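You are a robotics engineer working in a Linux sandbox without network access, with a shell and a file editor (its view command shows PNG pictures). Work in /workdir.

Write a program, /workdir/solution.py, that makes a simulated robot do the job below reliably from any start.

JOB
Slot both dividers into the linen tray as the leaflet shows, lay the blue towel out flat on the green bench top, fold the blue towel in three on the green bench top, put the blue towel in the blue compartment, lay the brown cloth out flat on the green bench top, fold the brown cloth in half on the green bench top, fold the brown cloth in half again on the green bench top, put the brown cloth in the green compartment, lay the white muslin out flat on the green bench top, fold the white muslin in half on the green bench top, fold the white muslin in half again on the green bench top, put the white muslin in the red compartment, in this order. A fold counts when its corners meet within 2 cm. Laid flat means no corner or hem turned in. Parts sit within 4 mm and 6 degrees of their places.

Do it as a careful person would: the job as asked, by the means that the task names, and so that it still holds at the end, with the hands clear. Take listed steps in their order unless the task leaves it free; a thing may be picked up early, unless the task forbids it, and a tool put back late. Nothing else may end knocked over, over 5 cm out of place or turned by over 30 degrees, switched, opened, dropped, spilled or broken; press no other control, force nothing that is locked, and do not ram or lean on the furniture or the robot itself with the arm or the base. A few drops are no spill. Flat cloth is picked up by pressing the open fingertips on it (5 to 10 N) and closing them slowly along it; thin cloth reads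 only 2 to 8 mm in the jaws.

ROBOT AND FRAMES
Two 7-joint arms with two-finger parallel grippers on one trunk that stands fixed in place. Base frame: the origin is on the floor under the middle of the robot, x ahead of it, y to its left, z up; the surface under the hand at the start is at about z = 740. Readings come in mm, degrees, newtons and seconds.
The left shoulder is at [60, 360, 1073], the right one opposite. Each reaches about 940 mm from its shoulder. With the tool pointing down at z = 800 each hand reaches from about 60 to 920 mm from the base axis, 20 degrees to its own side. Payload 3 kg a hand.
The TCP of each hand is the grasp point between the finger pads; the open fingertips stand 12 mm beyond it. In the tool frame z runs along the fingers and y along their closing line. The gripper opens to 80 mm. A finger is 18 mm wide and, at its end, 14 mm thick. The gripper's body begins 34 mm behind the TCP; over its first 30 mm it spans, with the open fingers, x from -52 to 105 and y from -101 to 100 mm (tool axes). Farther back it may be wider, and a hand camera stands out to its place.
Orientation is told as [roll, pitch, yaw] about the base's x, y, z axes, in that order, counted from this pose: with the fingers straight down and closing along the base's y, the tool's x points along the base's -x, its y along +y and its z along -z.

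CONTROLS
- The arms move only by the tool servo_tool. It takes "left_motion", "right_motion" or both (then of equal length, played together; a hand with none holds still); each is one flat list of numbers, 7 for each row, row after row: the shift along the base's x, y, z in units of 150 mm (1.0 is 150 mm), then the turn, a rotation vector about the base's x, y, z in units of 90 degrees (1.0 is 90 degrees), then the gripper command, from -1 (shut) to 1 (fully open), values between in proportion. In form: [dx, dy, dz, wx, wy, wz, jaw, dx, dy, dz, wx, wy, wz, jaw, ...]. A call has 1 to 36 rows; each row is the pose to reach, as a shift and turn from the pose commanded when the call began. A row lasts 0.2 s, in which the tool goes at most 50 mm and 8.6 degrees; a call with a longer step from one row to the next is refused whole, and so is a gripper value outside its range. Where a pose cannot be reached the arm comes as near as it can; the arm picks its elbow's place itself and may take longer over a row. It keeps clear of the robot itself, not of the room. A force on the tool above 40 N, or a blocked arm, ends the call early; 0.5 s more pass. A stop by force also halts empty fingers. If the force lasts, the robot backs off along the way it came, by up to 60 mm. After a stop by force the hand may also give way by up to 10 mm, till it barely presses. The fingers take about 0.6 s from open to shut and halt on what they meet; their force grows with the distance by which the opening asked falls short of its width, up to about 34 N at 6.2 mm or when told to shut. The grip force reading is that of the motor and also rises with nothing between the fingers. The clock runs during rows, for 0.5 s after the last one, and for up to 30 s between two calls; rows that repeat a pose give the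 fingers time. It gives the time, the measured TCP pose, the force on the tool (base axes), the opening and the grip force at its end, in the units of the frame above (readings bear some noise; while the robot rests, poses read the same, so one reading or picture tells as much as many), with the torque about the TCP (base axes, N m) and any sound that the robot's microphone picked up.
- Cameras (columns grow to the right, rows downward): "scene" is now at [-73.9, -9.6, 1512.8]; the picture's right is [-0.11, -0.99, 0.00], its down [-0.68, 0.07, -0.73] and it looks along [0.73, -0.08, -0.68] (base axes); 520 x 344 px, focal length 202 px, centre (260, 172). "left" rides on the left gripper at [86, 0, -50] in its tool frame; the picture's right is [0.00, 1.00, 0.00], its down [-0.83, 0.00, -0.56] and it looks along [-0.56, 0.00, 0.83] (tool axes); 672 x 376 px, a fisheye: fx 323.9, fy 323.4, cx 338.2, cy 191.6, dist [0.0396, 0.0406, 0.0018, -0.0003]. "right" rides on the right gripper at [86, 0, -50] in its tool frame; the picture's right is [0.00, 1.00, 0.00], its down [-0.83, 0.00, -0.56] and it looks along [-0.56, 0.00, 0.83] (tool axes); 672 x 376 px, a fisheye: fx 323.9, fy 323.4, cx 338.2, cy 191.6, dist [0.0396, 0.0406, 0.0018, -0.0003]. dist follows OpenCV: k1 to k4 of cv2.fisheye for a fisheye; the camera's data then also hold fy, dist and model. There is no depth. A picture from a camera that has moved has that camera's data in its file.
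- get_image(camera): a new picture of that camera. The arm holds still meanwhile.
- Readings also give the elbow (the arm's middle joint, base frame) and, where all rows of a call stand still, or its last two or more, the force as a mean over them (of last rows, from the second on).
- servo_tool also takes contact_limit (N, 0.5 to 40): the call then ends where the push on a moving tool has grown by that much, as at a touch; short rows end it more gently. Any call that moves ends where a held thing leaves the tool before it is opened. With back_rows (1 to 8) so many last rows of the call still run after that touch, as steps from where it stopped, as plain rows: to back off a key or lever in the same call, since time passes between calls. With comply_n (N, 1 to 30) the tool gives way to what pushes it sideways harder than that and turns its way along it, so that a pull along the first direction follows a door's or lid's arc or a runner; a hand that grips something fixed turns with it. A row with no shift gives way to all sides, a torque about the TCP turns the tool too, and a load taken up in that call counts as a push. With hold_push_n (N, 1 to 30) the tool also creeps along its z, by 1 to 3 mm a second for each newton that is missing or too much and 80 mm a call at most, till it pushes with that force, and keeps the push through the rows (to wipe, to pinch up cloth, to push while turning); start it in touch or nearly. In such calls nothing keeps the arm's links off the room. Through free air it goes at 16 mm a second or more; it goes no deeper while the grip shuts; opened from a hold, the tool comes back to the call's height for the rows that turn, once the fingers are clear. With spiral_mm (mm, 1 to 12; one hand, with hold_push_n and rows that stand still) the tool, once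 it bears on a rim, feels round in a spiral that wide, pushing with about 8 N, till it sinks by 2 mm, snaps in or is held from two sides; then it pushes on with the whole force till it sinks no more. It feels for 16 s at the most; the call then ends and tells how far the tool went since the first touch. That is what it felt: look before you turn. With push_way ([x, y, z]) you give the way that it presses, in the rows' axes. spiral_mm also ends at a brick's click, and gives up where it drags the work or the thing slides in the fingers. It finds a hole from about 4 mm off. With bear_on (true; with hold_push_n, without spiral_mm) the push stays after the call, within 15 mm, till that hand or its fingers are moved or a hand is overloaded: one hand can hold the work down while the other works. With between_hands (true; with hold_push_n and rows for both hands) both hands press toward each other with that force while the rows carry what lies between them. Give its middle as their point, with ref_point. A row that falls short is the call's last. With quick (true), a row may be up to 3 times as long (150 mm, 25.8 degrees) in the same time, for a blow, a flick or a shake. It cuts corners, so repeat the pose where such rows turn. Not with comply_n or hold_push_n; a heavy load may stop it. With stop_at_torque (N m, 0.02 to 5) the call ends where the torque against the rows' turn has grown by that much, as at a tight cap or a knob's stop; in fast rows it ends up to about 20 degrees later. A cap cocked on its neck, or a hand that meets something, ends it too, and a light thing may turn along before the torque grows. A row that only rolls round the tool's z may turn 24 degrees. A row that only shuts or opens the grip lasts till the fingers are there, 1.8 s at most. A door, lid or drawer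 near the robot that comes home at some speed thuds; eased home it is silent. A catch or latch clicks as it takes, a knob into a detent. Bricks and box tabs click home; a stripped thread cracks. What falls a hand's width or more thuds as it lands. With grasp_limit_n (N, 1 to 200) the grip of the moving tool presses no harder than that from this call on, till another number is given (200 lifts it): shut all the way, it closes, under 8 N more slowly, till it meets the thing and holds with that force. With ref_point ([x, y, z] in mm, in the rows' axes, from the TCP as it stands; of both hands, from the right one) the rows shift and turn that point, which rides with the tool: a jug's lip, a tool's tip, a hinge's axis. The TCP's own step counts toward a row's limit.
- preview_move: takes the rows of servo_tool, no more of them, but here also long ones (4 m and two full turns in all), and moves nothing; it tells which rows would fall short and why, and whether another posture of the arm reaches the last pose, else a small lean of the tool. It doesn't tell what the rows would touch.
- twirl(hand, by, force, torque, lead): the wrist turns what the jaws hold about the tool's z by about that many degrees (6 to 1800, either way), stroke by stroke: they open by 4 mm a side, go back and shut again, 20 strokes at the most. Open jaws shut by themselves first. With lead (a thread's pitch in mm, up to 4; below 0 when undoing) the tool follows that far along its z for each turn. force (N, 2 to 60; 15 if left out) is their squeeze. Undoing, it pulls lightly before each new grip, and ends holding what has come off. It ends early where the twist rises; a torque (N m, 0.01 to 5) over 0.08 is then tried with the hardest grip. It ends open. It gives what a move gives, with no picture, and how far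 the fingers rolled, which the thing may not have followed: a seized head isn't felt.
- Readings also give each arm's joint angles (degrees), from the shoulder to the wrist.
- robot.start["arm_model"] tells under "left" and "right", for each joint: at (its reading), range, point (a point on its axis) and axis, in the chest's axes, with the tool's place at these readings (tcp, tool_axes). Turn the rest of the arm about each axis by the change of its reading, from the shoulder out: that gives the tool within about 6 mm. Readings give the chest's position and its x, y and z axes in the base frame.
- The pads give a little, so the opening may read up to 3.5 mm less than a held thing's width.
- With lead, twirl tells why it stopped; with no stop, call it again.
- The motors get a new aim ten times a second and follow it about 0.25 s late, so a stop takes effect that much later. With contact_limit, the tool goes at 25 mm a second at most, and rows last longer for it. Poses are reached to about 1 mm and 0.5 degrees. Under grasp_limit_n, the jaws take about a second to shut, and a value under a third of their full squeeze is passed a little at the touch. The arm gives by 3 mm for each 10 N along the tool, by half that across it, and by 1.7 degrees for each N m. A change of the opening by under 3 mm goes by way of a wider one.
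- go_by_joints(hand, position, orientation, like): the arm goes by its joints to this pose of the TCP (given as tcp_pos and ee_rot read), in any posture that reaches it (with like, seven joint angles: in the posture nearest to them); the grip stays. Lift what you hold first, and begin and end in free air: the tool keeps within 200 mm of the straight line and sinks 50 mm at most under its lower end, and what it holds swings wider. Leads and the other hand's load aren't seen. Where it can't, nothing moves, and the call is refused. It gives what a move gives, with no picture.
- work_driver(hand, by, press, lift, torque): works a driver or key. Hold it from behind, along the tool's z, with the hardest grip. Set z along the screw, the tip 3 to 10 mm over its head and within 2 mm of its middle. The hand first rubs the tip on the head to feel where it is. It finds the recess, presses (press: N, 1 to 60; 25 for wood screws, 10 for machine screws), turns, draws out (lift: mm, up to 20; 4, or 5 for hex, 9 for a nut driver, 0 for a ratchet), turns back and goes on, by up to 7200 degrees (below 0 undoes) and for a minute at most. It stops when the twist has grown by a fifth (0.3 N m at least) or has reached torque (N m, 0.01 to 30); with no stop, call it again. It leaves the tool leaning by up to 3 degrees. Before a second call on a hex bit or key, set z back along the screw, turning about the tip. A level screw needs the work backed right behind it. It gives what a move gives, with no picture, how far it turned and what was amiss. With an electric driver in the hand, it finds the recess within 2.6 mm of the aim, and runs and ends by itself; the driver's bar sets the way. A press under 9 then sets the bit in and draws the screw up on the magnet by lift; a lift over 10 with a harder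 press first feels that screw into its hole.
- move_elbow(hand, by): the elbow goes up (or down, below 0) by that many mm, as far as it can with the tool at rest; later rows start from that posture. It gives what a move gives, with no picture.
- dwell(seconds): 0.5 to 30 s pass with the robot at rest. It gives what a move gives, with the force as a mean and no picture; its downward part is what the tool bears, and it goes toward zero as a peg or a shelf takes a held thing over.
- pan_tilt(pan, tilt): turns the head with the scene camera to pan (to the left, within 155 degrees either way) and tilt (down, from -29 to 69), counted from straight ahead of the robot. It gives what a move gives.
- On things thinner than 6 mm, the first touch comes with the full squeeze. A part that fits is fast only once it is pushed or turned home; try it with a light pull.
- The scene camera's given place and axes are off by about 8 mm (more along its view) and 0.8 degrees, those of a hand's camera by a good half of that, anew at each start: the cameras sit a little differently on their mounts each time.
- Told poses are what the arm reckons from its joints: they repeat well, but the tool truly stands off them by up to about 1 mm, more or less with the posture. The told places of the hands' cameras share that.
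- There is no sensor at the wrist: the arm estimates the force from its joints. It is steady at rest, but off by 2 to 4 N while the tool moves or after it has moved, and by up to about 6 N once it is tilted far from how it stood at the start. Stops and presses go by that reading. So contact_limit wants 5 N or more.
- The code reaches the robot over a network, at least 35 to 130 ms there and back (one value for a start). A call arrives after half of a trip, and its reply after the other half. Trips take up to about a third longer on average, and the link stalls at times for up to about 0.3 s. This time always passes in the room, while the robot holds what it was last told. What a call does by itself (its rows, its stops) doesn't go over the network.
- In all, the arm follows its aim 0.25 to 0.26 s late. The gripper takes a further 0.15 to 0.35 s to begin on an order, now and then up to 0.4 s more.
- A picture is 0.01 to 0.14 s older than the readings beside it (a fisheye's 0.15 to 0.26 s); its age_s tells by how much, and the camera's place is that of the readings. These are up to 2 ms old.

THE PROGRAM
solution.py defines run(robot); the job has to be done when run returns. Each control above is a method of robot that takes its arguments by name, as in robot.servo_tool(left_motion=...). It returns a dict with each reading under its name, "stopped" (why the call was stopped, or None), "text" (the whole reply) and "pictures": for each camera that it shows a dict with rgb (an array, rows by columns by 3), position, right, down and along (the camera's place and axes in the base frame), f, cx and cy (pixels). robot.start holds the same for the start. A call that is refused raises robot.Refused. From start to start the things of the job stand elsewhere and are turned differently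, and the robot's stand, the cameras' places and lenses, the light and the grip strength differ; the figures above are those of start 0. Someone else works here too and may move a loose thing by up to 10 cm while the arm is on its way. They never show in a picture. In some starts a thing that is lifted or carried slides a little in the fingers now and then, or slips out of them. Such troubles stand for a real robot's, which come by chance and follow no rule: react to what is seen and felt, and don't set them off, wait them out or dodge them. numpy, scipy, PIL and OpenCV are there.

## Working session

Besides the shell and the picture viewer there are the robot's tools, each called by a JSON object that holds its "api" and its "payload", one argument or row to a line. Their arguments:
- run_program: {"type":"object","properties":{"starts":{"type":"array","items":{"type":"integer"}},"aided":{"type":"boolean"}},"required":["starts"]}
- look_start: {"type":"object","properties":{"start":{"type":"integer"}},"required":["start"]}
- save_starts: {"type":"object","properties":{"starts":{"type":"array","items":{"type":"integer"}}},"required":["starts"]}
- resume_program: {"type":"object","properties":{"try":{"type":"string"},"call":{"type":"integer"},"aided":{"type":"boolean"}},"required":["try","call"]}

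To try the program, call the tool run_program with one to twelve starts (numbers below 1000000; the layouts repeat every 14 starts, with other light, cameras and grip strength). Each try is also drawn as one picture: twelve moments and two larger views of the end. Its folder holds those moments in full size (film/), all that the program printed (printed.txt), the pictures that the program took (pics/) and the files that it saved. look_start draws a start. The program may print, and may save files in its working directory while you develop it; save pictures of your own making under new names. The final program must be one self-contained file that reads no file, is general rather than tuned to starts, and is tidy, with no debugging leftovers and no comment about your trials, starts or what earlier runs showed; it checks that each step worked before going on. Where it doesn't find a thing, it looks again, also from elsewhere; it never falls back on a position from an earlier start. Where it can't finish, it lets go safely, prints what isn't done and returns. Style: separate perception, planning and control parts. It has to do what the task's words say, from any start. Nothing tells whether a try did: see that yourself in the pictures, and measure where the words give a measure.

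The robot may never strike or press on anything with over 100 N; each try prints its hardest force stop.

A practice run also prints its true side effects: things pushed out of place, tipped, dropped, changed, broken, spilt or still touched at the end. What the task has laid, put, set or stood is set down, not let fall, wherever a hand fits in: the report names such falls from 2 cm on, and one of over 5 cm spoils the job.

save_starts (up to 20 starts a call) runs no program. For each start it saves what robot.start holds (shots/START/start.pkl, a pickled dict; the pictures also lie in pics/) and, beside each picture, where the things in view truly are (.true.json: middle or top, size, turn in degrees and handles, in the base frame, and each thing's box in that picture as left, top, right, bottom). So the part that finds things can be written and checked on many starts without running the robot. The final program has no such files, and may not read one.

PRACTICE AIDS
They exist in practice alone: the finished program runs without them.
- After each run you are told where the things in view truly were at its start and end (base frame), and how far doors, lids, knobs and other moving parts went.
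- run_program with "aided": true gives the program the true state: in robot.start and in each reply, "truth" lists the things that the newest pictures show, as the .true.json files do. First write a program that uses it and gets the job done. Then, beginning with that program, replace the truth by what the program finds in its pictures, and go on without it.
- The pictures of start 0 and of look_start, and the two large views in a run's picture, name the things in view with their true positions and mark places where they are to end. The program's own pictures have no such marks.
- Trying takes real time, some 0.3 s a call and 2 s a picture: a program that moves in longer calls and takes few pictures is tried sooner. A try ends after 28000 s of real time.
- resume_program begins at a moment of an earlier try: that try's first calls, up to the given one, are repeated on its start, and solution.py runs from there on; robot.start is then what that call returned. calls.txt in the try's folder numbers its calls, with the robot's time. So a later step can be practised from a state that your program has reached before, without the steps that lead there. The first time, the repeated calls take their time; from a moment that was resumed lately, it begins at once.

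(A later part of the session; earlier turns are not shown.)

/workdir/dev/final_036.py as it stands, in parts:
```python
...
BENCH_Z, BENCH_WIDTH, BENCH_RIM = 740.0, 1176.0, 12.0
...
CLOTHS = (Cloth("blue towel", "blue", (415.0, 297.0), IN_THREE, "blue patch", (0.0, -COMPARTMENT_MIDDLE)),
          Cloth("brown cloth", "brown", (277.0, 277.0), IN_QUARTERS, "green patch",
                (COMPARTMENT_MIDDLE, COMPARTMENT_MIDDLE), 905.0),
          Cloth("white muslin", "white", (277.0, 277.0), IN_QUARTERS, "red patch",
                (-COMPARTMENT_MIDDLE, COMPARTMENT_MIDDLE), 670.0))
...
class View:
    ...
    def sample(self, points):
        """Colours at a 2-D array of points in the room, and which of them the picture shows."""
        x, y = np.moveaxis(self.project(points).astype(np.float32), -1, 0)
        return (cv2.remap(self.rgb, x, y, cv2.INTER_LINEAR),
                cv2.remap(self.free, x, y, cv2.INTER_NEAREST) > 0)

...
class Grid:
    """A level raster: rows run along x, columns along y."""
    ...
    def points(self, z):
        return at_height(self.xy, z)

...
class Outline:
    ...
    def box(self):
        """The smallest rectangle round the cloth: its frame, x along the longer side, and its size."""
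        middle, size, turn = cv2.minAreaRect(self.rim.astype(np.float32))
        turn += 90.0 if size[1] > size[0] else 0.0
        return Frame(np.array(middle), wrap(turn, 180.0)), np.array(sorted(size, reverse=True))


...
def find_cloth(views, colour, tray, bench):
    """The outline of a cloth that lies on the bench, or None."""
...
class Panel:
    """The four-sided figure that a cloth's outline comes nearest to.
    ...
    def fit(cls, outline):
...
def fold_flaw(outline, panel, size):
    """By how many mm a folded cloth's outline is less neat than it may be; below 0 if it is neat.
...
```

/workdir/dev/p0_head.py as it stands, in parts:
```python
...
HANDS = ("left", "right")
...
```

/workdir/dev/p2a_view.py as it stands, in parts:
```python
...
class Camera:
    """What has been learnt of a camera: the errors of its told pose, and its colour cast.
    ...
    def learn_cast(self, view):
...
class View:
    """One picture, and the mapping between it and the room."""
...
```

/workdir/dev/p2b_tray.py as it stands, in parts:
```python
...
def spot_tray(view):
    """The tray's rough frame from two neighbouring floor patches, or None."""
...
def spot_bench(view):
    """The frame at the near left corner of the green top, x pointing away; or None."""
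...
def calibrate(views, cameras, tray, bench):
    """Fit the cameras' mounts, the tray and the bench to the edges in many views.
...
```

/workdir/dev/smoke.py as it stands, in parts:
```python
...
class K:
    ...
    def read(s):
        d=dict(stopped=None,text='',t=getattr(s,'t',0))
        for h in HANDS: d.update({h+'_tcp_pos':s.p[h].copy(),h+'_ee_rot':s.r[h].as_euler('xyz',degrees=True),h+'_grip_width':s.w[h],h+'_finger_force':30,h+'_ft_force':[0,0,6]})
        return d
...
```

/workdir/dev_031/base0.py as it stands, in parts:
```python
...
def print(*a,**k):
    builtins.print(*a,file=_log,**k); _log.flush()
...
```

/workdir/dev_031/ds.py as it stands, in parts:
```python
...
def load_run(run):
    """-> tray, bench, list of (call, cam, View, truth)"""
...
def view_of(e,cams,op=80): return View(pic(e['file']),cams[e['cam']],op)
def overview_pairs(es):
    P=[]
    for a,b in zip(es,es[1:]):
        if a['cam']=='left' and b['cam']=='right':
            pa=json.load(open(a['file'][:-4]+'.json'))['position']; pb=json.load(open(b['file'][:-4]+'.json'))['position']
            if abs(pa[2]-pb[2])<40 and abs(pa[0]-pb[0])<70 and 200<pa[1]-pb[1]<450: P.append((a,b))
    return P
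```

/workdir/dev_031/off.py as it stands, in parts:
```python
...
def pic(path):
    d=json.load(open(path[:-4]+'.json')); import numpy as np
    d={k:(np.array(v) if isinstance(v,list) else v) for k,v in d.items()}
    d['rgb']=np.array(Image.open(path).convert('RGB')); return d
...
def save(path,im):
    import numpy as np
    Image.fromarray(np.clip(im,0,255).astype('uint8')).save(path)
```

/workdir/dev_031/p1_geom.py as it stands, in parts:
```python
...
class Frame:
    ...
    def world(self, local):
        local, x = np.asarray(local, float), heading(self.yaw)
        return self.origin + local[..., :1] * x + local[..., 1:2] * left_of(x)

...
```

```bash
cd /workdir; cat dev/off.py; cat > dev/offcal.py <<'E'
# rebuilds cal.pkl for clean runs, and lists the folds
import sys
exec(open('/workdir/dev/ds.py').read())
def files_of(run):
    return [f for f in sorted(glob.glob(f'{run}/pics/*.png'),key=lambda f:int(os.path.basename(f).split('_')[0])) if not os.path.basename(f).startswith('000')]
def times_of(run): return [float(l.split()[1]) for l in open(f'{run}/calls.txt') if 'get_image' in l]
def make(run):
    if os.path.exists(run+'/cal.pkl'): return
    cams={h:Camera() for h in HANDS}
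    views=[View(pic(f),cams[f[:-4].split('_')[-1]],80) for f in files_of(run)[:12]]
    for h,v in zip(HANDS,views): cams[h].learn_cast(v)
    tray,bench=spot_tray(views[1]),spot_bench(views[0])
    tray,bench,err=calibrate(views,list(cams.values()),tray,bench)
    print(run,tray,bench,err)
    pickle.dump((tray.__dict__,bench.__dict__,{h:c.__dict__ for h,c in cams.items()}),open(run+'/cal.pkl','wb'))
if __name__=='__main__':
    from multiprocessing import Pool
    Pool(4).map(make,sorted(glob.glob(f'/workdir/runs/{sys.argv[1]}_start*')))
E
nproc; time python3 dev/offcal.py 036
```

```text
import json,glob,os,pickle,sys,time
from PIL import Image
def load(*parts):
    for p in parts: exec(compile(open(f'/workdir/dev/{p}.py').read(),p,'exec'),globals())
def pic(path):
    d=json.load(open(path[:-4]+'.json')); import numpy as np
    d={k:(np.array(v) if isinstance(v,list) else v) for k,v in d.items()}
    d['rgb']=np.array(Image.open(path).convert('RGB')); return d
def true_start(i):
    T={}
    for c in ['scene','left','right']:
        for t in json.load(open(f'/workdir/shots/{i%14}/pics/000_{c}.true.json'))['things']: T[t['name']]=t
    return T
def save(path,im):
    import numpy as np
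    Image.fromarray(np.clip(im,0,255).astype('uint8')).save(path)
2multiprocessing.pool.RemoteTraceback: 
"""
Traceback (most recent call last):
  File "/workdir/dev/offcal.py", line 9, in make
    cams={h:Camera() for h in HANDS}
                              ^^^^^
NameError: name 'HANDS' is not defined
"""

The above exception was the direct cause of the following exception:

Traceback (most recent call last):
  File "/workdir/dev/offcal.py", line 18, in <module>
    Pool(4).map(make,sorted(glob.glob(f'/workdir/runs/{sys.argv[1]}_start*')))
    ~~~~~~~~~~~^^^^^^^^^^^^^^^^^^^^^^^^^^^^^^^^^^^^^^^^^^^^^^^^^^^^^^^^^^^^^^^
NameError: name 'HANDS' is not defined

real	0m0.258s
user	0m0.108s
sys	0m0.064s
```

```bash
cd /workdir; sed -i "s#^def files_of#exec(open('/workdir/dev/final_036.py').read())\ndef files_of#" dev/offcal.py; time python3 dev/offcal.py 036; cat > dev/t_cf.py <<'E'
# fold measures of a clean run
import sys,re
__name__='x'
exec(open('/workdir/dev/offcal.py').read())
np.set_printoptions(precision=0,suppress=True,linewidth=200)
tiles=[]
def topview(views,mid,half=230):
    g=Grid(mid[0]-half,mid[0]+half,mid[1]-half,mid[1]+half,1.2)
    return [np.where(s[...,None],rgb,0)[::-1,::-1] for rgb,s in (v.sample(g.points(BENCH_Z+1)) for v in views)]
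for run in sorted(glob.glob(f'/workdir/runs/{sys.argv[1]}_start*')):
    tray,bench,cams,es=load_run(run); es=[e for e in es]; T=times_of(run)
    for e,t in zip(es,T): e['t']=t
    pairs=overview_pairs(es); cloth=None;k=0
    for l in open(run+'/printed.txt'):
        m=re.match(r' *(\d+) s  (.*)',l)
        if not m: continue
        t,txt=int(m[1]),m[2]
        for c in CLOTHS:
            if c.name in txt: cloth=c
        if 'lies flat' in txt: k=0
        elif 'is folded' in txt or 'not neat' in txt: k+=1
        else: continue
        if cloth.colour not in sys.argv[2]: continue
        a,b=[p for p in pairs if p[1]['t']<t+0.6][-1]
        views=[view_of(a,cams),view_of(b,cams)]
        o=find_cloth(views,cloth.colour,tray,bench); p=Panel.fit(o)
        size=np.array(cloth.size)
        for share,_ in cloth.folds[:k][:-1]: size=size[::-1]*[1,0.5] if share==1 else size*[1-share/2,1]
        if k: size=size*[1-cloth.folds[k-1][0]/2,1]
        s=np.sort(size)[::-1]
        print(run[-3:],t,cloth.colour,k,'BAD' if 'neat' in txt else '   ','flaw %.1f'%fold_flaw(o,p,size) if k else '','excess',o.box()[1]-s,'sides',p.sides,'gaps',p.gaps,'wavy %.1f'%p.waviness,'area %.3f'%(o.area/np.prod(size)),a['file'][-12:])
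        if k>=int(sys.argv[3]) and k<=int(sys.argv[4]):
            im=Image.fromarray(topview(views,p.middle,200)[1].clip(0,255).astype('uint8')); from PIL import ImageDraw
            ImageDraw.Draw(im).text((2,2),f"{run[-3:]} {t} k{k} {'BAD' if 'neat' in txt else ''}",fill=(255,255,0)); tiles.append(im)
w,h=tiles[0].size; cols=6
W=Image.new('RGB',(cols*w,(len(tiles)+cols-1)//cols*h))
for k,im in enumerate(tiles): W.paste(im,(k%cols*w,k//cols*h))
W.save('/tmp/a.png')
E
time python3 dev/t_cf.py 036 blue 1 2
```

```text
/workdir/runs/036_start102 Frame(origin=array([ 757.2599956 , -575.35194542]), yaw=np.float64(0.006150963739335537)) Frame(origin=array([540.38780603, 392.00564979]), yaw=np.float64(0.05057512038227037)) 0.18447494654421817
/workdir/runs/036_start105 Frame(origin=array([ 756.3126768 , -576.87717102]), yaw=np.float64(-0.09897249876915754)) Frame(origin=array([541.14271102, 395.79775847]), yaw=np.float64(-0.05761416698105247)) 0.15048071651868034
/workdir/runs/036_start110 Frame(origin=array([ 756.70418847, -624.79316204]), yaw=np.float64(-0.058284904197188826)) Frame(origin=array([540.78799801, 344.83987004]), yaw=np.float64(0.002415394666757622)) 0.1228297244246122
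/workdir/runs/036_start101 Frame(origin=array([ 756.42183447, -573.92474389]), yaw=np.float64(-0.031511174649474255)) Frame(origin=array([540.33519353, 393.36469148]), yaw=np.float64(0.02053669998165203)) 0.111235633785979
/workdir/runs/036_start106 Frame(origin=array([ 757.10135549, -575.2711583 ]), yaw=np.float64(0.019797406522686162)) Frame(origin=array([540.09285446, 392.66687491]), yaw=np.float64(0.04695129340555562)) 0.1396015432060751
/workdir/runs/036_start109 Frame(origin=array([ 757.43222057, -575.36508028]), yaw=np.float64(0.0482091477650279)) Frame(origin=array([540.32276857, 391.71297027]), yaw=np.float64(0.05516197803274375)) 0.1371404709346661
100 263 blue 0      excess [4. 0.] sides [302. 412. 285. 409.] gaps [8. 9. 7. 2.] wavy 6.6 area 0.976 171_left.png
100 302 blue 1     flaw 55.3 excess [-144. -140.] sides [ 93.  90. 138. 158.] gaps [ 4.  1.  0. 21.] wavy 18.8 area 0.173 191_left.png
100 355 blue 2     flaw -2.4 excess [6. 7.] sides [301. 142. 299. 141.] gaps [6. 5. 8. 3.] wavy 4.4 area 1.034 236_left.png
101 239 blue 0      excess [0. 0.] sides [299. 409. 287. 409.] gaps [5. 7. 3. 4.] wavy 5.8 area 0.975 161_left.png
101 279 blue 1     flaw -2.2 excess [4. 5.] sides [302. 269. 287. 279.] gaps [5. 5. 2. 3.] wavy 3.5 area 0.987 186_left.png
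101 331 blue 2     flaw -3.1 excess [4. 7.] sides [302. 138. 296. 145.] gaps [9. 4. 2. 2.] wavy 3.4 area 1.034 219_left.png
102 209 blue 0      excess [4. 3.] sides [416. 294. 415. 294.] gaps [5. 5. 3. 2.] wavy 3.1 area 0.994 153_left.png
102 262 blue 1     flaw -7.4 excess [2. 1.] sides [299. 276. 292. 274.] gaps [3. 4. 5. 3.] wavy 2.8 area 0.992 186_left.png
102 310 blue 2     flaw -2.6 excess [7. 3.] sides [303. 137. 299. 136.] gaps [4. 6. 4. 1.] wavy 3.6 area 1.006 220_left.png
103 338 blue 0      excess [3. 1.] sides [297. 417. 283. 409.] gaps [5. 7. 5. 3.] wavy 5.6 area 0.975 221_left.png
103 403 blue 1 BAD flaw 1.6 excess [ 4. 11.] sides [301. 281. 289. 286.] gaps [7. 6. 5. 2.] wavy 3.7 area 1.021 245_left.png
103 655 blue 0      excess [-0.  2.] sides [298. 406. 295. 408.] gaps [4. 7. 3. 6.] wavy 6.2 area 0.982 406_left.png
104 223 blue 0      excess [2. 2.] sides [300. 405. 288. 417.] gaps [6. 8. 1. 4.] wavy 6.6 area 0.983 158_left.png
104 262 blue 1     flaw -3.4 excess [ 6. -1.] sides [304. 270. 289. 276.] gaps [5. 4. 0. 5.] wavy 3.1 area 0.987 182_left.png
104 310 blue 2     flaw -3.4 excess [6. 5.] sides [303. 139. 303. 142.] gaps [5. 5. 6. 5.] wavy 2.0 area 1.044 214_left.png
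106 434 blue 0      excess [1. 2.] sides [299. 413. 286. 408.] gaps [5. 8. 9. 0.] wavy 7.8 area 0.973 277_left.png
106 502 blue 1 BAD flaw 1.2 excess [ 4. -5.] sides [299. 269. 285. 269.] gaps [ 4. 11.  8.  0.] wavy 9.5 area 0.955 309_left.png
106 827 blue 0      excess [-3.  0.] sides [296. 406. 288. 410.] gaps [ 4.  7. 10.  8.] wavy 10.7 area 0.966 496_left.png
106 917 blue 1     flaw -1.8 excess [4. 4.] sides [302. 279. 289. 274.] gaps [4. 4. 8. 7.] wavy 8.0 area 0.992 557_left.png
106 976 blue 2     flaw -1.2 excess [5. 8.] sides [300. 144. 299. 143.] gaps [4. 8. 2. 8.] wavy 4.0 area 1.049 596_left.png
107 215 blue 0      excess [2. 5.] sides [412. 298. 404. 298.] gaps [5. 7. 3. 4.] wavy 3.3 area 0.987 155_left.png
107 268 blue 1     flaw -8.3 excess [1. 1.] sides [297. 278. 292. 275.] gaps [3. 4. 5. 5.] wavy 4.0 area 0.991 188_left.png
107 317 blue 2     flaw -5.6 excess [4. 1.] sides [299. 135. 299. 138.] gaps [3. 4. 4. 5.] wavy 2.0 area 0.996 221_left.png
108 205 blue 0      excess [-1.  5.] sides [407. 298. 412. 296.] gaps [6. 4. 6. 2.] wavy 4.5 area 0.988 154_left.png
108 274 blue 1     flaw -6.5 excess [3. 0.] sides [299. 274. 293. 274.] gaps [3. 3. 3. 6.] wavy 3.8 area 0.991 197_left.png
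108 324 blue 2     flaw -0.9 excess [9. 5.] sides [298. 142. 303. 138.] gaps [7. 7. 6. 3.] wavy 4.4 area 1.023 230_left.png
109 335 blue 0      excess [4. 1.] sides [418. 293. 410. 293.] gaps [4. 3. 4. 5.] wavy 4.0 area 0.989 227_left.png
109 413 blue 1 BAD flaw 2.5 excess [ 6. -1.] sides [304. 277. 290. 262.] gaps [8. 7. 3. 2.] wavy 4.8 area 0.970 258_left.png
110 305 blue 0      excess [2. 4.] sides [297. 407. 289. 416.] gaps [6. 6. 5. 5.] wavy 4.3 area 0.982 202_left.png
110 346 blue 1     flaw 82.3 excess [  -5. -131.] sides [ 84. 268. 116. 302.] gaps [13.  3.  4.  4.] wavy 50.1 area 0.335 214_left.png
110 397 blue 2     flaw -2.3 excess [ 7. -0.] sides [303. 136. 299. 133.] gaps [7. 5. 5. 0.] wavy 3.9 area 0.988 257_left.png
real	0m27.170s
user	0m50.147s
sys	0m0.632s

real	0m5.756s
user	0m4.806s
sys	0m0.397s
```

View /tmp/a.png

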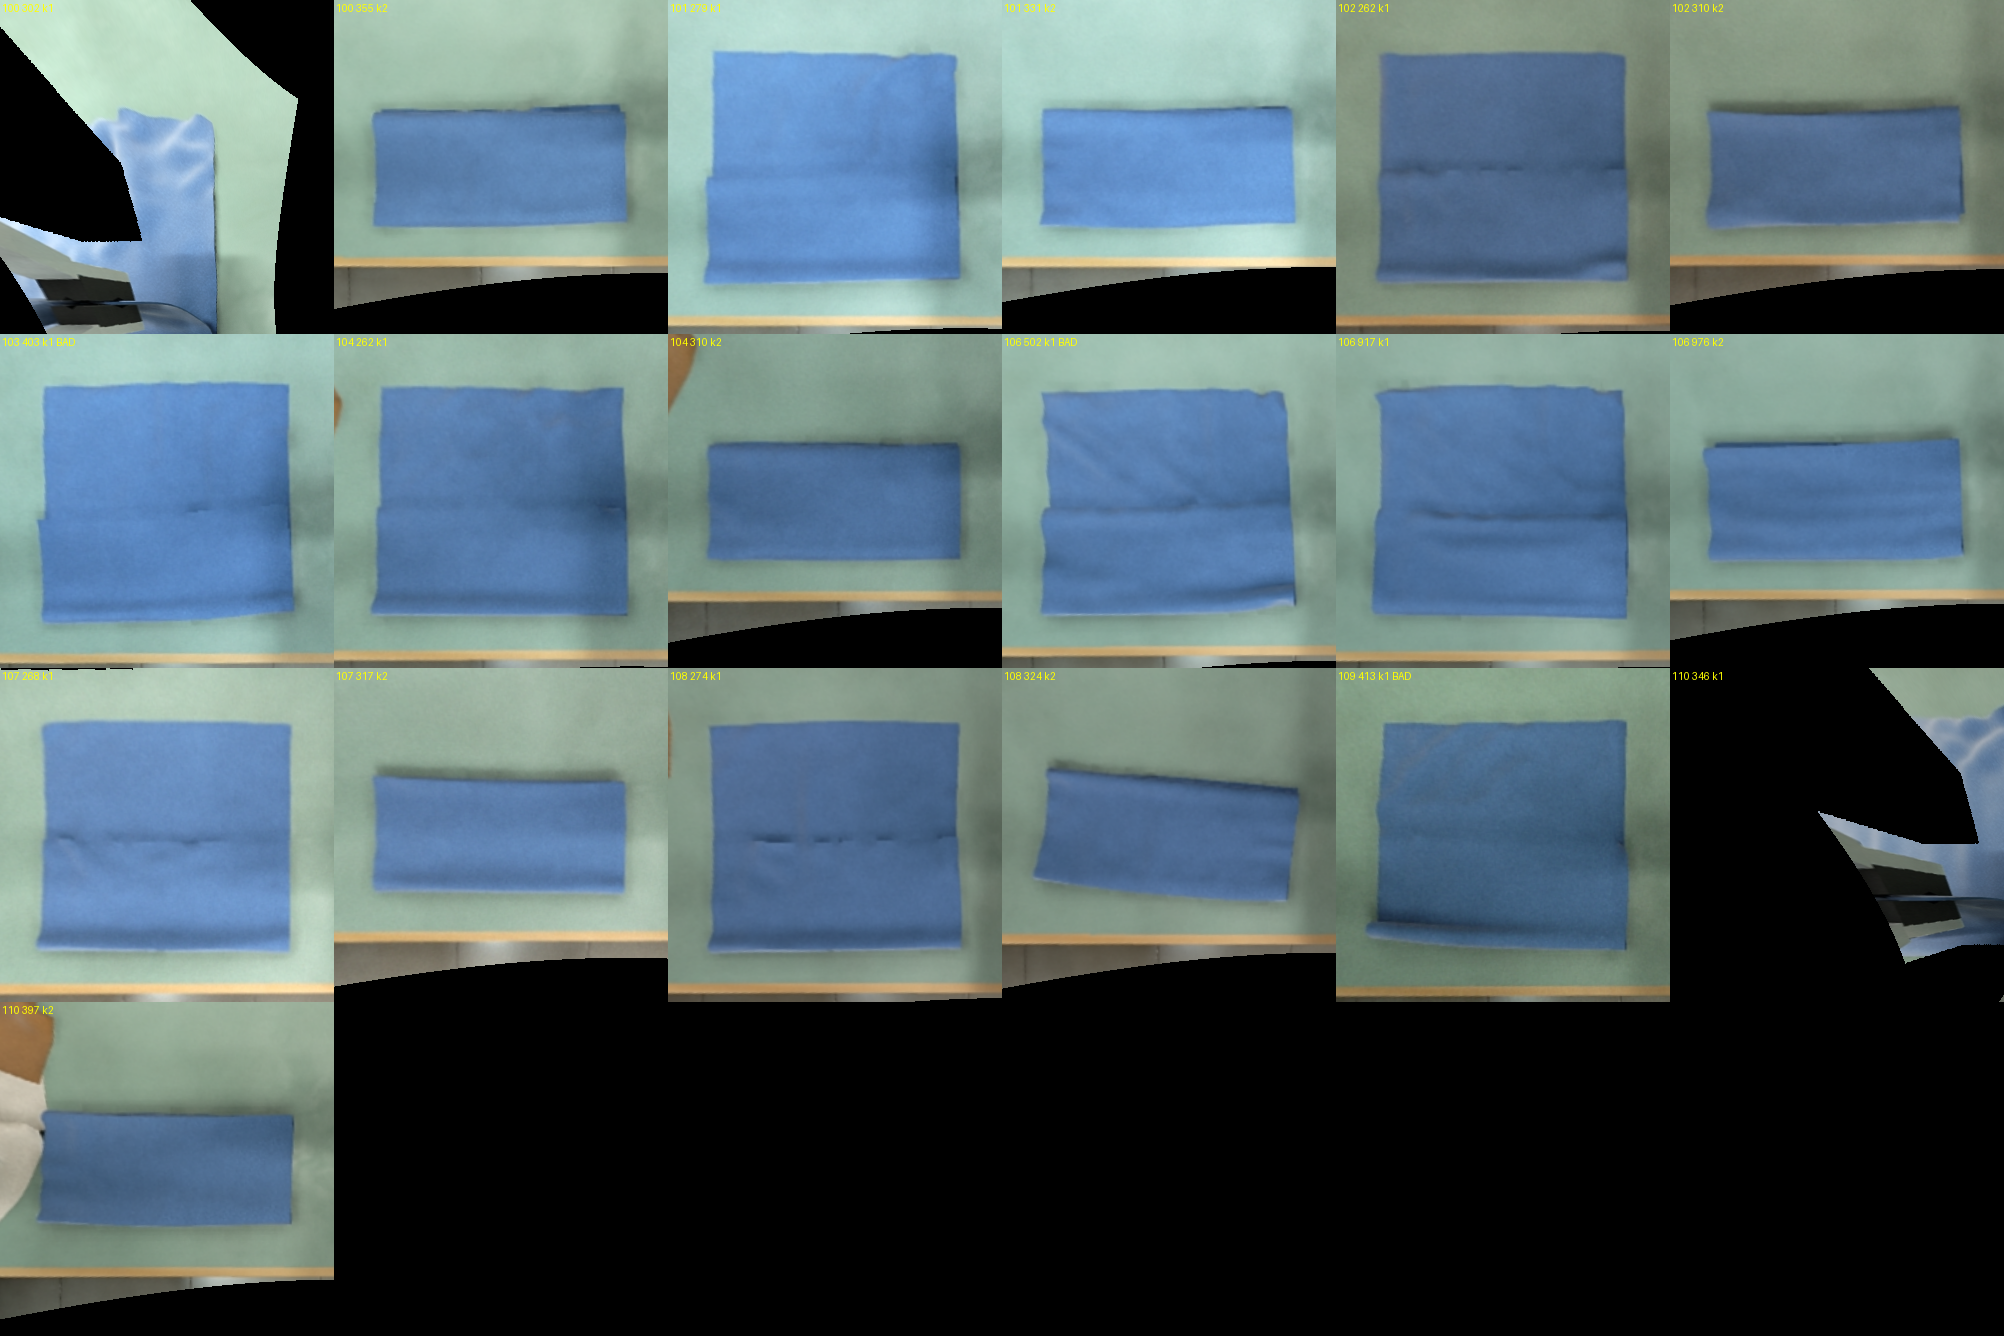

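```bash
cd /workdir; sed -i "s/if abs(pa\[2\]-pb\[2\])<40/if pa[2]>1100 and abs(pa[2]-pb[2])<40/" dev/ds.py; python3 dev/t_cf.py 036 brown,white 1 1 | grep -v " 0      exc"| cut -c1-150
```

```text
100 670 brown 1     flaw 124.1 excess [  2. 134.] sides [275. 272. 273. 263.] gaps [3. 4. 5. 2.] wavy 4.0 area 1.920 394_left.png
100 743 brown 2     flaw -6.0 excess [3. 1.] sides [139. 138. 139. 138.] gaps [4. 2. 4. 4.] wavy 1.1 area 1.008 466_left.png
100 1023 white 1     flaw -4.7 excess [5. 4.] sides [278. 138. 282. 136.] gaps [3. 5. 4. 3.] wavy 2.7 area 1.007 630_left.png
100 1087 white 2     flaw -1.4 excess [8. 4.] sides [139. 143. 141. 140.] gaps [5. 6. 6. 3.] wavy 2.2 area 1.034 666_left.png
101 590 brown 1     flaw 119.6 excess [ -1. 129.] sides [272. 262. 272. 267.] gaps [3. 4. 4. 3.] wavy 1.7 area 1.881 348_left.png
101 664 brown 2     flaw -4.6 excess [2. 1.] sides [134. 140. 140. 135.] gaps [2. 4. 5. 4.] wavy 1.8 area 0.987 420_left.png
101 958 white 1     flaw -5.6 excess [2. 4.] sides [278. 135. 277. 142.] gaps [8. 4. 4. 2.] wavy 3.9 area 1.006 594_left.png
101 1020 white 2     flaw -4.2 excess [6. 4.] sides [140. 144. 141. 140.] gaps [3. 5. 5. 4.] wavy 1.1 area 1.042 629_left.png
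102 607 brown 1     flaw -6.6 excess [3. 3.] sides [282. 139. 271. 136.] gaps [8. 5. 4. 1.] wavy 2.9 area 0.991 402_left.png
102 676 brown 2     flaw -6.2 excess [1. 0.] sides [138. 134. 138. 139.] gaps [5. 5. 4. 4.] wavy 1.0 area 0.984 446_left.png
102 953 white 1     flaw -4.1 excess [4. 6.] sides [279. 143. 277. 139.] gaps [5. 5. 5. 2.] wavy 2.5 area 1.024 613_left.png
102 1024 white 2     flaw 133.3 excess [143.   6.] sides [141. 279. 141. 279.] gaps [4. 4. 5. 2.] wavy 2.0 area 2.062 629_left.png
104 813 brown 1     flaw -4.5 excess [5. 3.] sides [279. 137. 277. 138.] gaps [4. 4. 7. 1.] wavy 3.0 area 1.002 506_left.png
104 884 brown 2     flaw 124.0 excess [134.   1.] sides [135. 269. 137. 269.] gaps [2. 4. 3. 1.] wavy 2.0 area 1.921 523_left.png
104 1097 white 1     flaw -3.3 excess [6. 6.] sides [280. 139. 276. 139.] gaps [4. 7. 3. 4.] wavy 2.8 area 1.015 680_left.png
104 1165 white 2     flaw 1.8 excess [12.  6.] sides [144. 142. 149. 141.] gaps [6. 5. 7. 4.] wavy 1.7 area 1.079 723_left.png
106 1225 brown 1     flaw -6.9 excess [3. 1.] sides [275. 137. 278. 136.] gaps [2. 5. 4. 6.] wavy 2.3 area 0.993 740_left.png
106 1295 brown 2     flaw 120.2 excess [130.  -0.] sides [136. 268. 135. 264.] gaps [3. 4. 5. 3.] wavy 2.8 area 1.892 757_left.png
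106 1603 white 1     flaw -1.6 excess [4. 8.] sides [280. 140. 278. 141.] gaps [3. 7. 6. 7.] wavy 4.1 area 1.022 970_left.png
106 1676 white 2     flaw -1.2 excess [8. 6.] sides [141. 144. 144. 143.] gaps [4. 4. 6. 3.] wavy 1.8 area 1.068 013_left.png
107 803 brown 1     flaw -6.2 excess [0. 1.] sides [275. 137. 275. 136.] gaps [9. 9. 6. 7.] wavy 5.2 area 0.972 508_left.png
107 873 brown 2     flaw 2.4 excess [ 5. -1.] sides [136. 147. 135. 136.] gaps [11.  9.  6.  5.] wavy 5.4 area 0.977 552_left.png
107 1158 white 1 BAD flaw 4.7 excess [7. 5.] sides [280. 139. 281. 141.] gaps [ 5. 14.  4.  5.] wavy 10.7 area 1.020 715_left.png
107 1460 white 1     flaw -5.3 excess [4. 4.] sides [283. 139. 272. 140.] gaps [6. 5. 3. 2.] wavy 4.3 area 1.008 901_left.png
107 1528 white 2     flaw 133.1 excess [143.  10.] sides [137. 279. 137. 279.] gaps [4. 3. 5. 2.] wavy 4.0 area 2.015 917_left.png
108 653 brown 1     flaw -5.9 excess [4. 0.] sides [278. 132. 278. 138.] gaps [3. 3. 7. 6.] wavy 2.6 area 0.981 434_left.png
108 726 brown 2     flaw -3.5 excess [6. 4.] sides [141. 141. 140. 138.] gaps [3. 5. 7. 3.] wavy 2.4 area 1.027 478_left.png
108 1157 white 1     flaw -1.2 excess [8. 5.] sides [285. 139. 279. 142.] gaps [6. 5. 8. 6.] wavy 2.6 area 1.034 734_left.png
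108 1228 white 2     flaw -0.3 excess [9. 7.] sides [145. 144. 146. 141.] gaps [7. 5. 6. 4.] wavy 3.7 area 1.086 777_left.png
110 689 brown 1     flaw -5.4 excess [4. 1.] sides [277. 138. 283. 137.] gaps [2. 5. 3. 7.] wavy 2.6 area 1.009 437_left.png
110 776 brown 2     flaw 121.2 excess [131.   0.] sides [138. 270. 135. 262.] gaps [3. 4. 7. 1.] wavy 2.0 area 1.899 462_left.png
110 1062 white 1     flaw -5.0 excess [5. 5.] sides [281. 139. 281. 139.] gaps [4. 7. 6. 3.] wavy 2.3 area 1.030 657_left.png
110 1135 white 2     flaw 131.6 excess [141.   4.] sides [139. 279. 139. 272.] gaps [4. 3. 2. 2.] wavy 2.2 area 2.011 673_left.png
```

View /tmp/a.png

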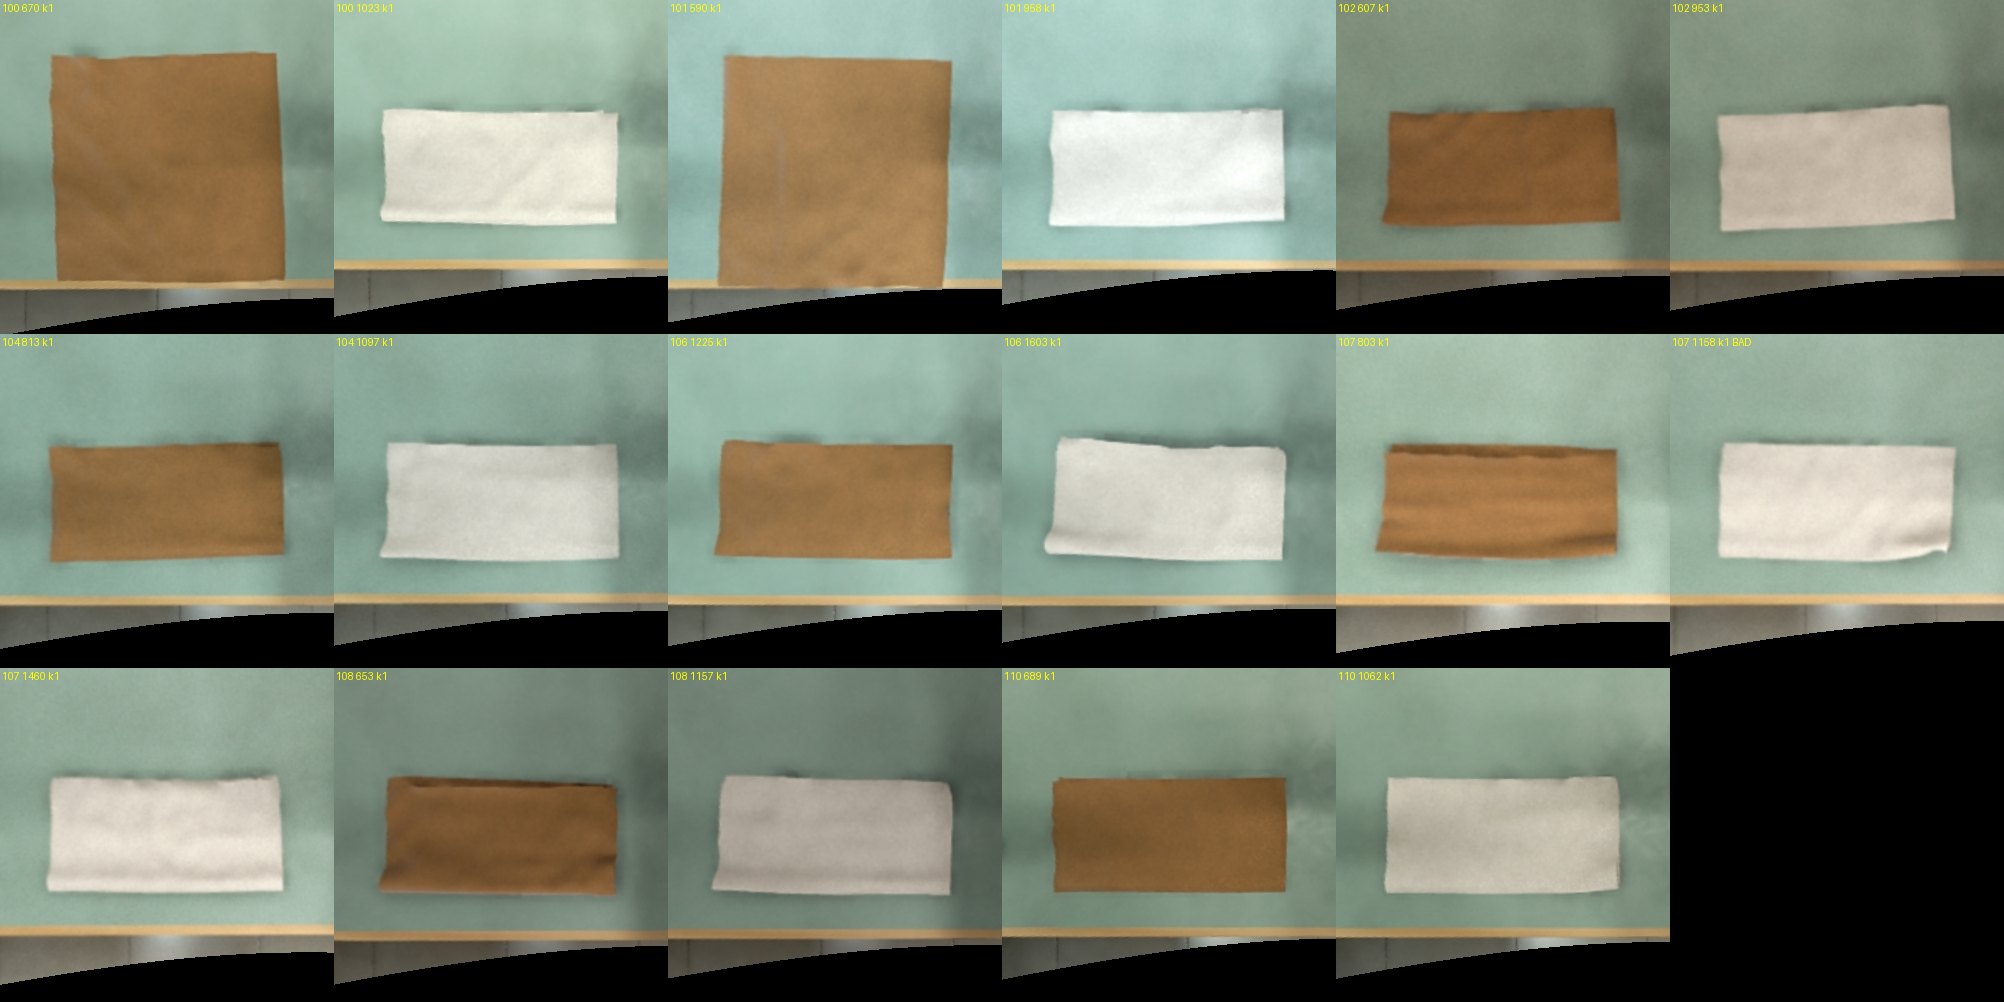

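```bash
cd /workdir; cat > dev/t_st.py <<'E'
import sys,re
__name__='x'
exec(open('/workdir/dev/offcal.py').read())
from PIL import ImageDraw
tiles=[]
for run in sorted(glob.glob(f'/workdir/runs/{sys.argv[1]}_start*')):
    tray,bench,cams,es=load_run(run); T=times_of(run)
    for l in open(run+'/printed.txt'):
        m=re.match(r' *(\d+) s  (.*)',l)
        if not m or 'lies in its' not in m[2] or not any(c in m[2] for c in sys.argv[2].split(',')): continue
        t=int(m[1]); e=[e for e,tt in zip(es,T) if tt<t+1.1 and e['cam']=='right'][-1]
        cloth=[c for c in CLOTHS if c.name in m[2]][0]
        v=view_of(e,cams,60); c=tray.world(cloth.place); hx=200 if cloth.colour=='blue' else 105
        g=Grid(c[0]-hx,c[0]+hx,c[1]-105,c[1]+105,0.66)
        rgb,s=v.sample(g.points(750.0))
        im=Image.fromarray(rgb.clip(0,255).astype('uint8').transpose(1,0,2)[::-1])
        ImageDraw.Draw(im).text((2,2),f"{run[-3:]} {t}",fill=(255,255,0)); tiles.append(im)
w,h=tiles[0].size; cols=1900//w
W=Image.new('RGB',(cols*w,(len(tiles)+cols-1)//cols*h))
for k,im in enumerate(tiles): W.paste(im,(k%cols*w,k//cols*h))
W.save('/tmp/a.png')
E
python3 dev/t_st.py 036 blue; grep -n "def lies_neatly" -B32 -A50 dev/p2c_cloth.py
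```

```text
116-
117-    def box(self):
118-        """The smallest rectangle round the cloth: its frame, x along the longer side, and its size."""
119-        middle, size, turn = cv2.minAreaRect(self.rim.astype(np.float32))
120-        turn += 90.0 if size[1] > size[0] else 0.0
121-        return Frame(np.array(middle), wrap(turn, 180.0)), np.array(sorted(size, reverse=True))
122-
123-
124-def sight_limit(colour):
125-    """How near a cloth can be seen, in the bench's frame: a brown one is lost on the wooden rim."""
126-    return 2.0 if colour == "brown" else 4.0 - BENCH_RIM
127-
128-
129-def find_cloth(views, colour, tray, bench):
130-    """The outline of a cloth that lies on the bench, or None."""
131-    grid = Grid(500, 1060, -500, 560, 2.0)
132-    on_bench = bench.local(grid.xy)
133-    allowed = ((on_bench[..., 0] > sight_limit(colour)) & (on_bench[..., 1] < -2)
134-               & (np.abs(tray.local(grid.xy)).max(axis=-1) > TRAY_HALF + 4)
135-               & ((grid.xy[..., 0] < BACK_LIMIT + 10) | (on_bench[..., 1] > -300)))
136-    return Outline.find(views, colour, grid, allowed)
137-
138-
139-def cloth_by_floor(view, cloth, tray, bench):
140-    """A raster round the tray, and where the cloth's colour lies on each of the floors there."""
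141-    grid = Grid.around(tray.origin, TRAY_HALF + 110, 2.0)
142-    coloured = opened(view.coloured(grid.points(TRAY_FLOOR_Z), cloth.colour, 0.13 if cloth.colour == "white" else 0.2), 3)
143-    floors = floor_in_sight(view, grid, tray)
144-    floors["bench"] &= on_green_top(bench, grid.xy) & (grid.xy[..., 0] < BACK_LIMIT)
145-    return grid, {name: floor & coloured for name, floor in floors.items()}
146-
147-
148:def lies_neatly(view, cloth, size, tray, bench):
149-    """Whether the cloth shows nowhere but in its compartment, and there as a rectangle of this size.
150-
151-    The blue towel cannot be told from its own floor.
152-    """
153-    grid, parts = cloth_by_floor(view, cloth, tray, bench)
154-    inside = parts.pop(cloth.patch)
155-    if cloth.colour != "blue":
156-        parts.pop("blue patch")
157-    astray, share = (area * grid.step ** 2 / np.prod(size) for area in (sum(map(np.sum, parts.values())), inside.sum()))
158-    log("astray", astray, {k: int(v.sum() * 4) for k, v in parts.items()}, share)  # DEV
159-    if share < 0.75 or (astray > 0.03 and (share < 0.88 or cloth.colour == "blue")):
160-        return False
161-    sides = np.array(cv2.minAreaRect(grid.xy[blobs(inside)[0]].astype(np.float32))[1])
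162-    log("neat", sides, inside.sum() * grid.step ** 2 / np.prod(sides))  # DEV
163-    return cloth.colour == "blue" or inside.sum() * grid.step ** 2 > 0.83 * np.prod(sides)
164-
165-
166-def heap_spots(view, cloth, tray, bench):
167-    """Spots where a cloth that lies in or on the tray may be pinched, the most rumpled first."""
168-    grid, parts = cloth_by_floor(view, cloth, tray, bench)
169-    if cloth.colour != "blue":
170-        parts.pop("blue patch")
171-    depth = ndimage.distance_transform_edt(np.any(list(parts.values()), axis=0)) * grid.step
172-    shade = np.log(view.sample(grid.points(TRAY_FLOOR_Z))[0].sum(axis=-1) + 12)
173-    rumple = ndimage.gaussian_filter(ndimage.gaussian_gradient_magnitude(shade, 1.5) * (depth > 8), 5)
174-    merit = np.where(depth > 16, rumple * np.minimum(depth, 40), 0.0)
175-    peaks = (merit == ndimage.maximum_filter(merit, 21)) & (merit > 0)
176-    return grid.xy[peaks][np.argsort(-merit[peaks])]
```

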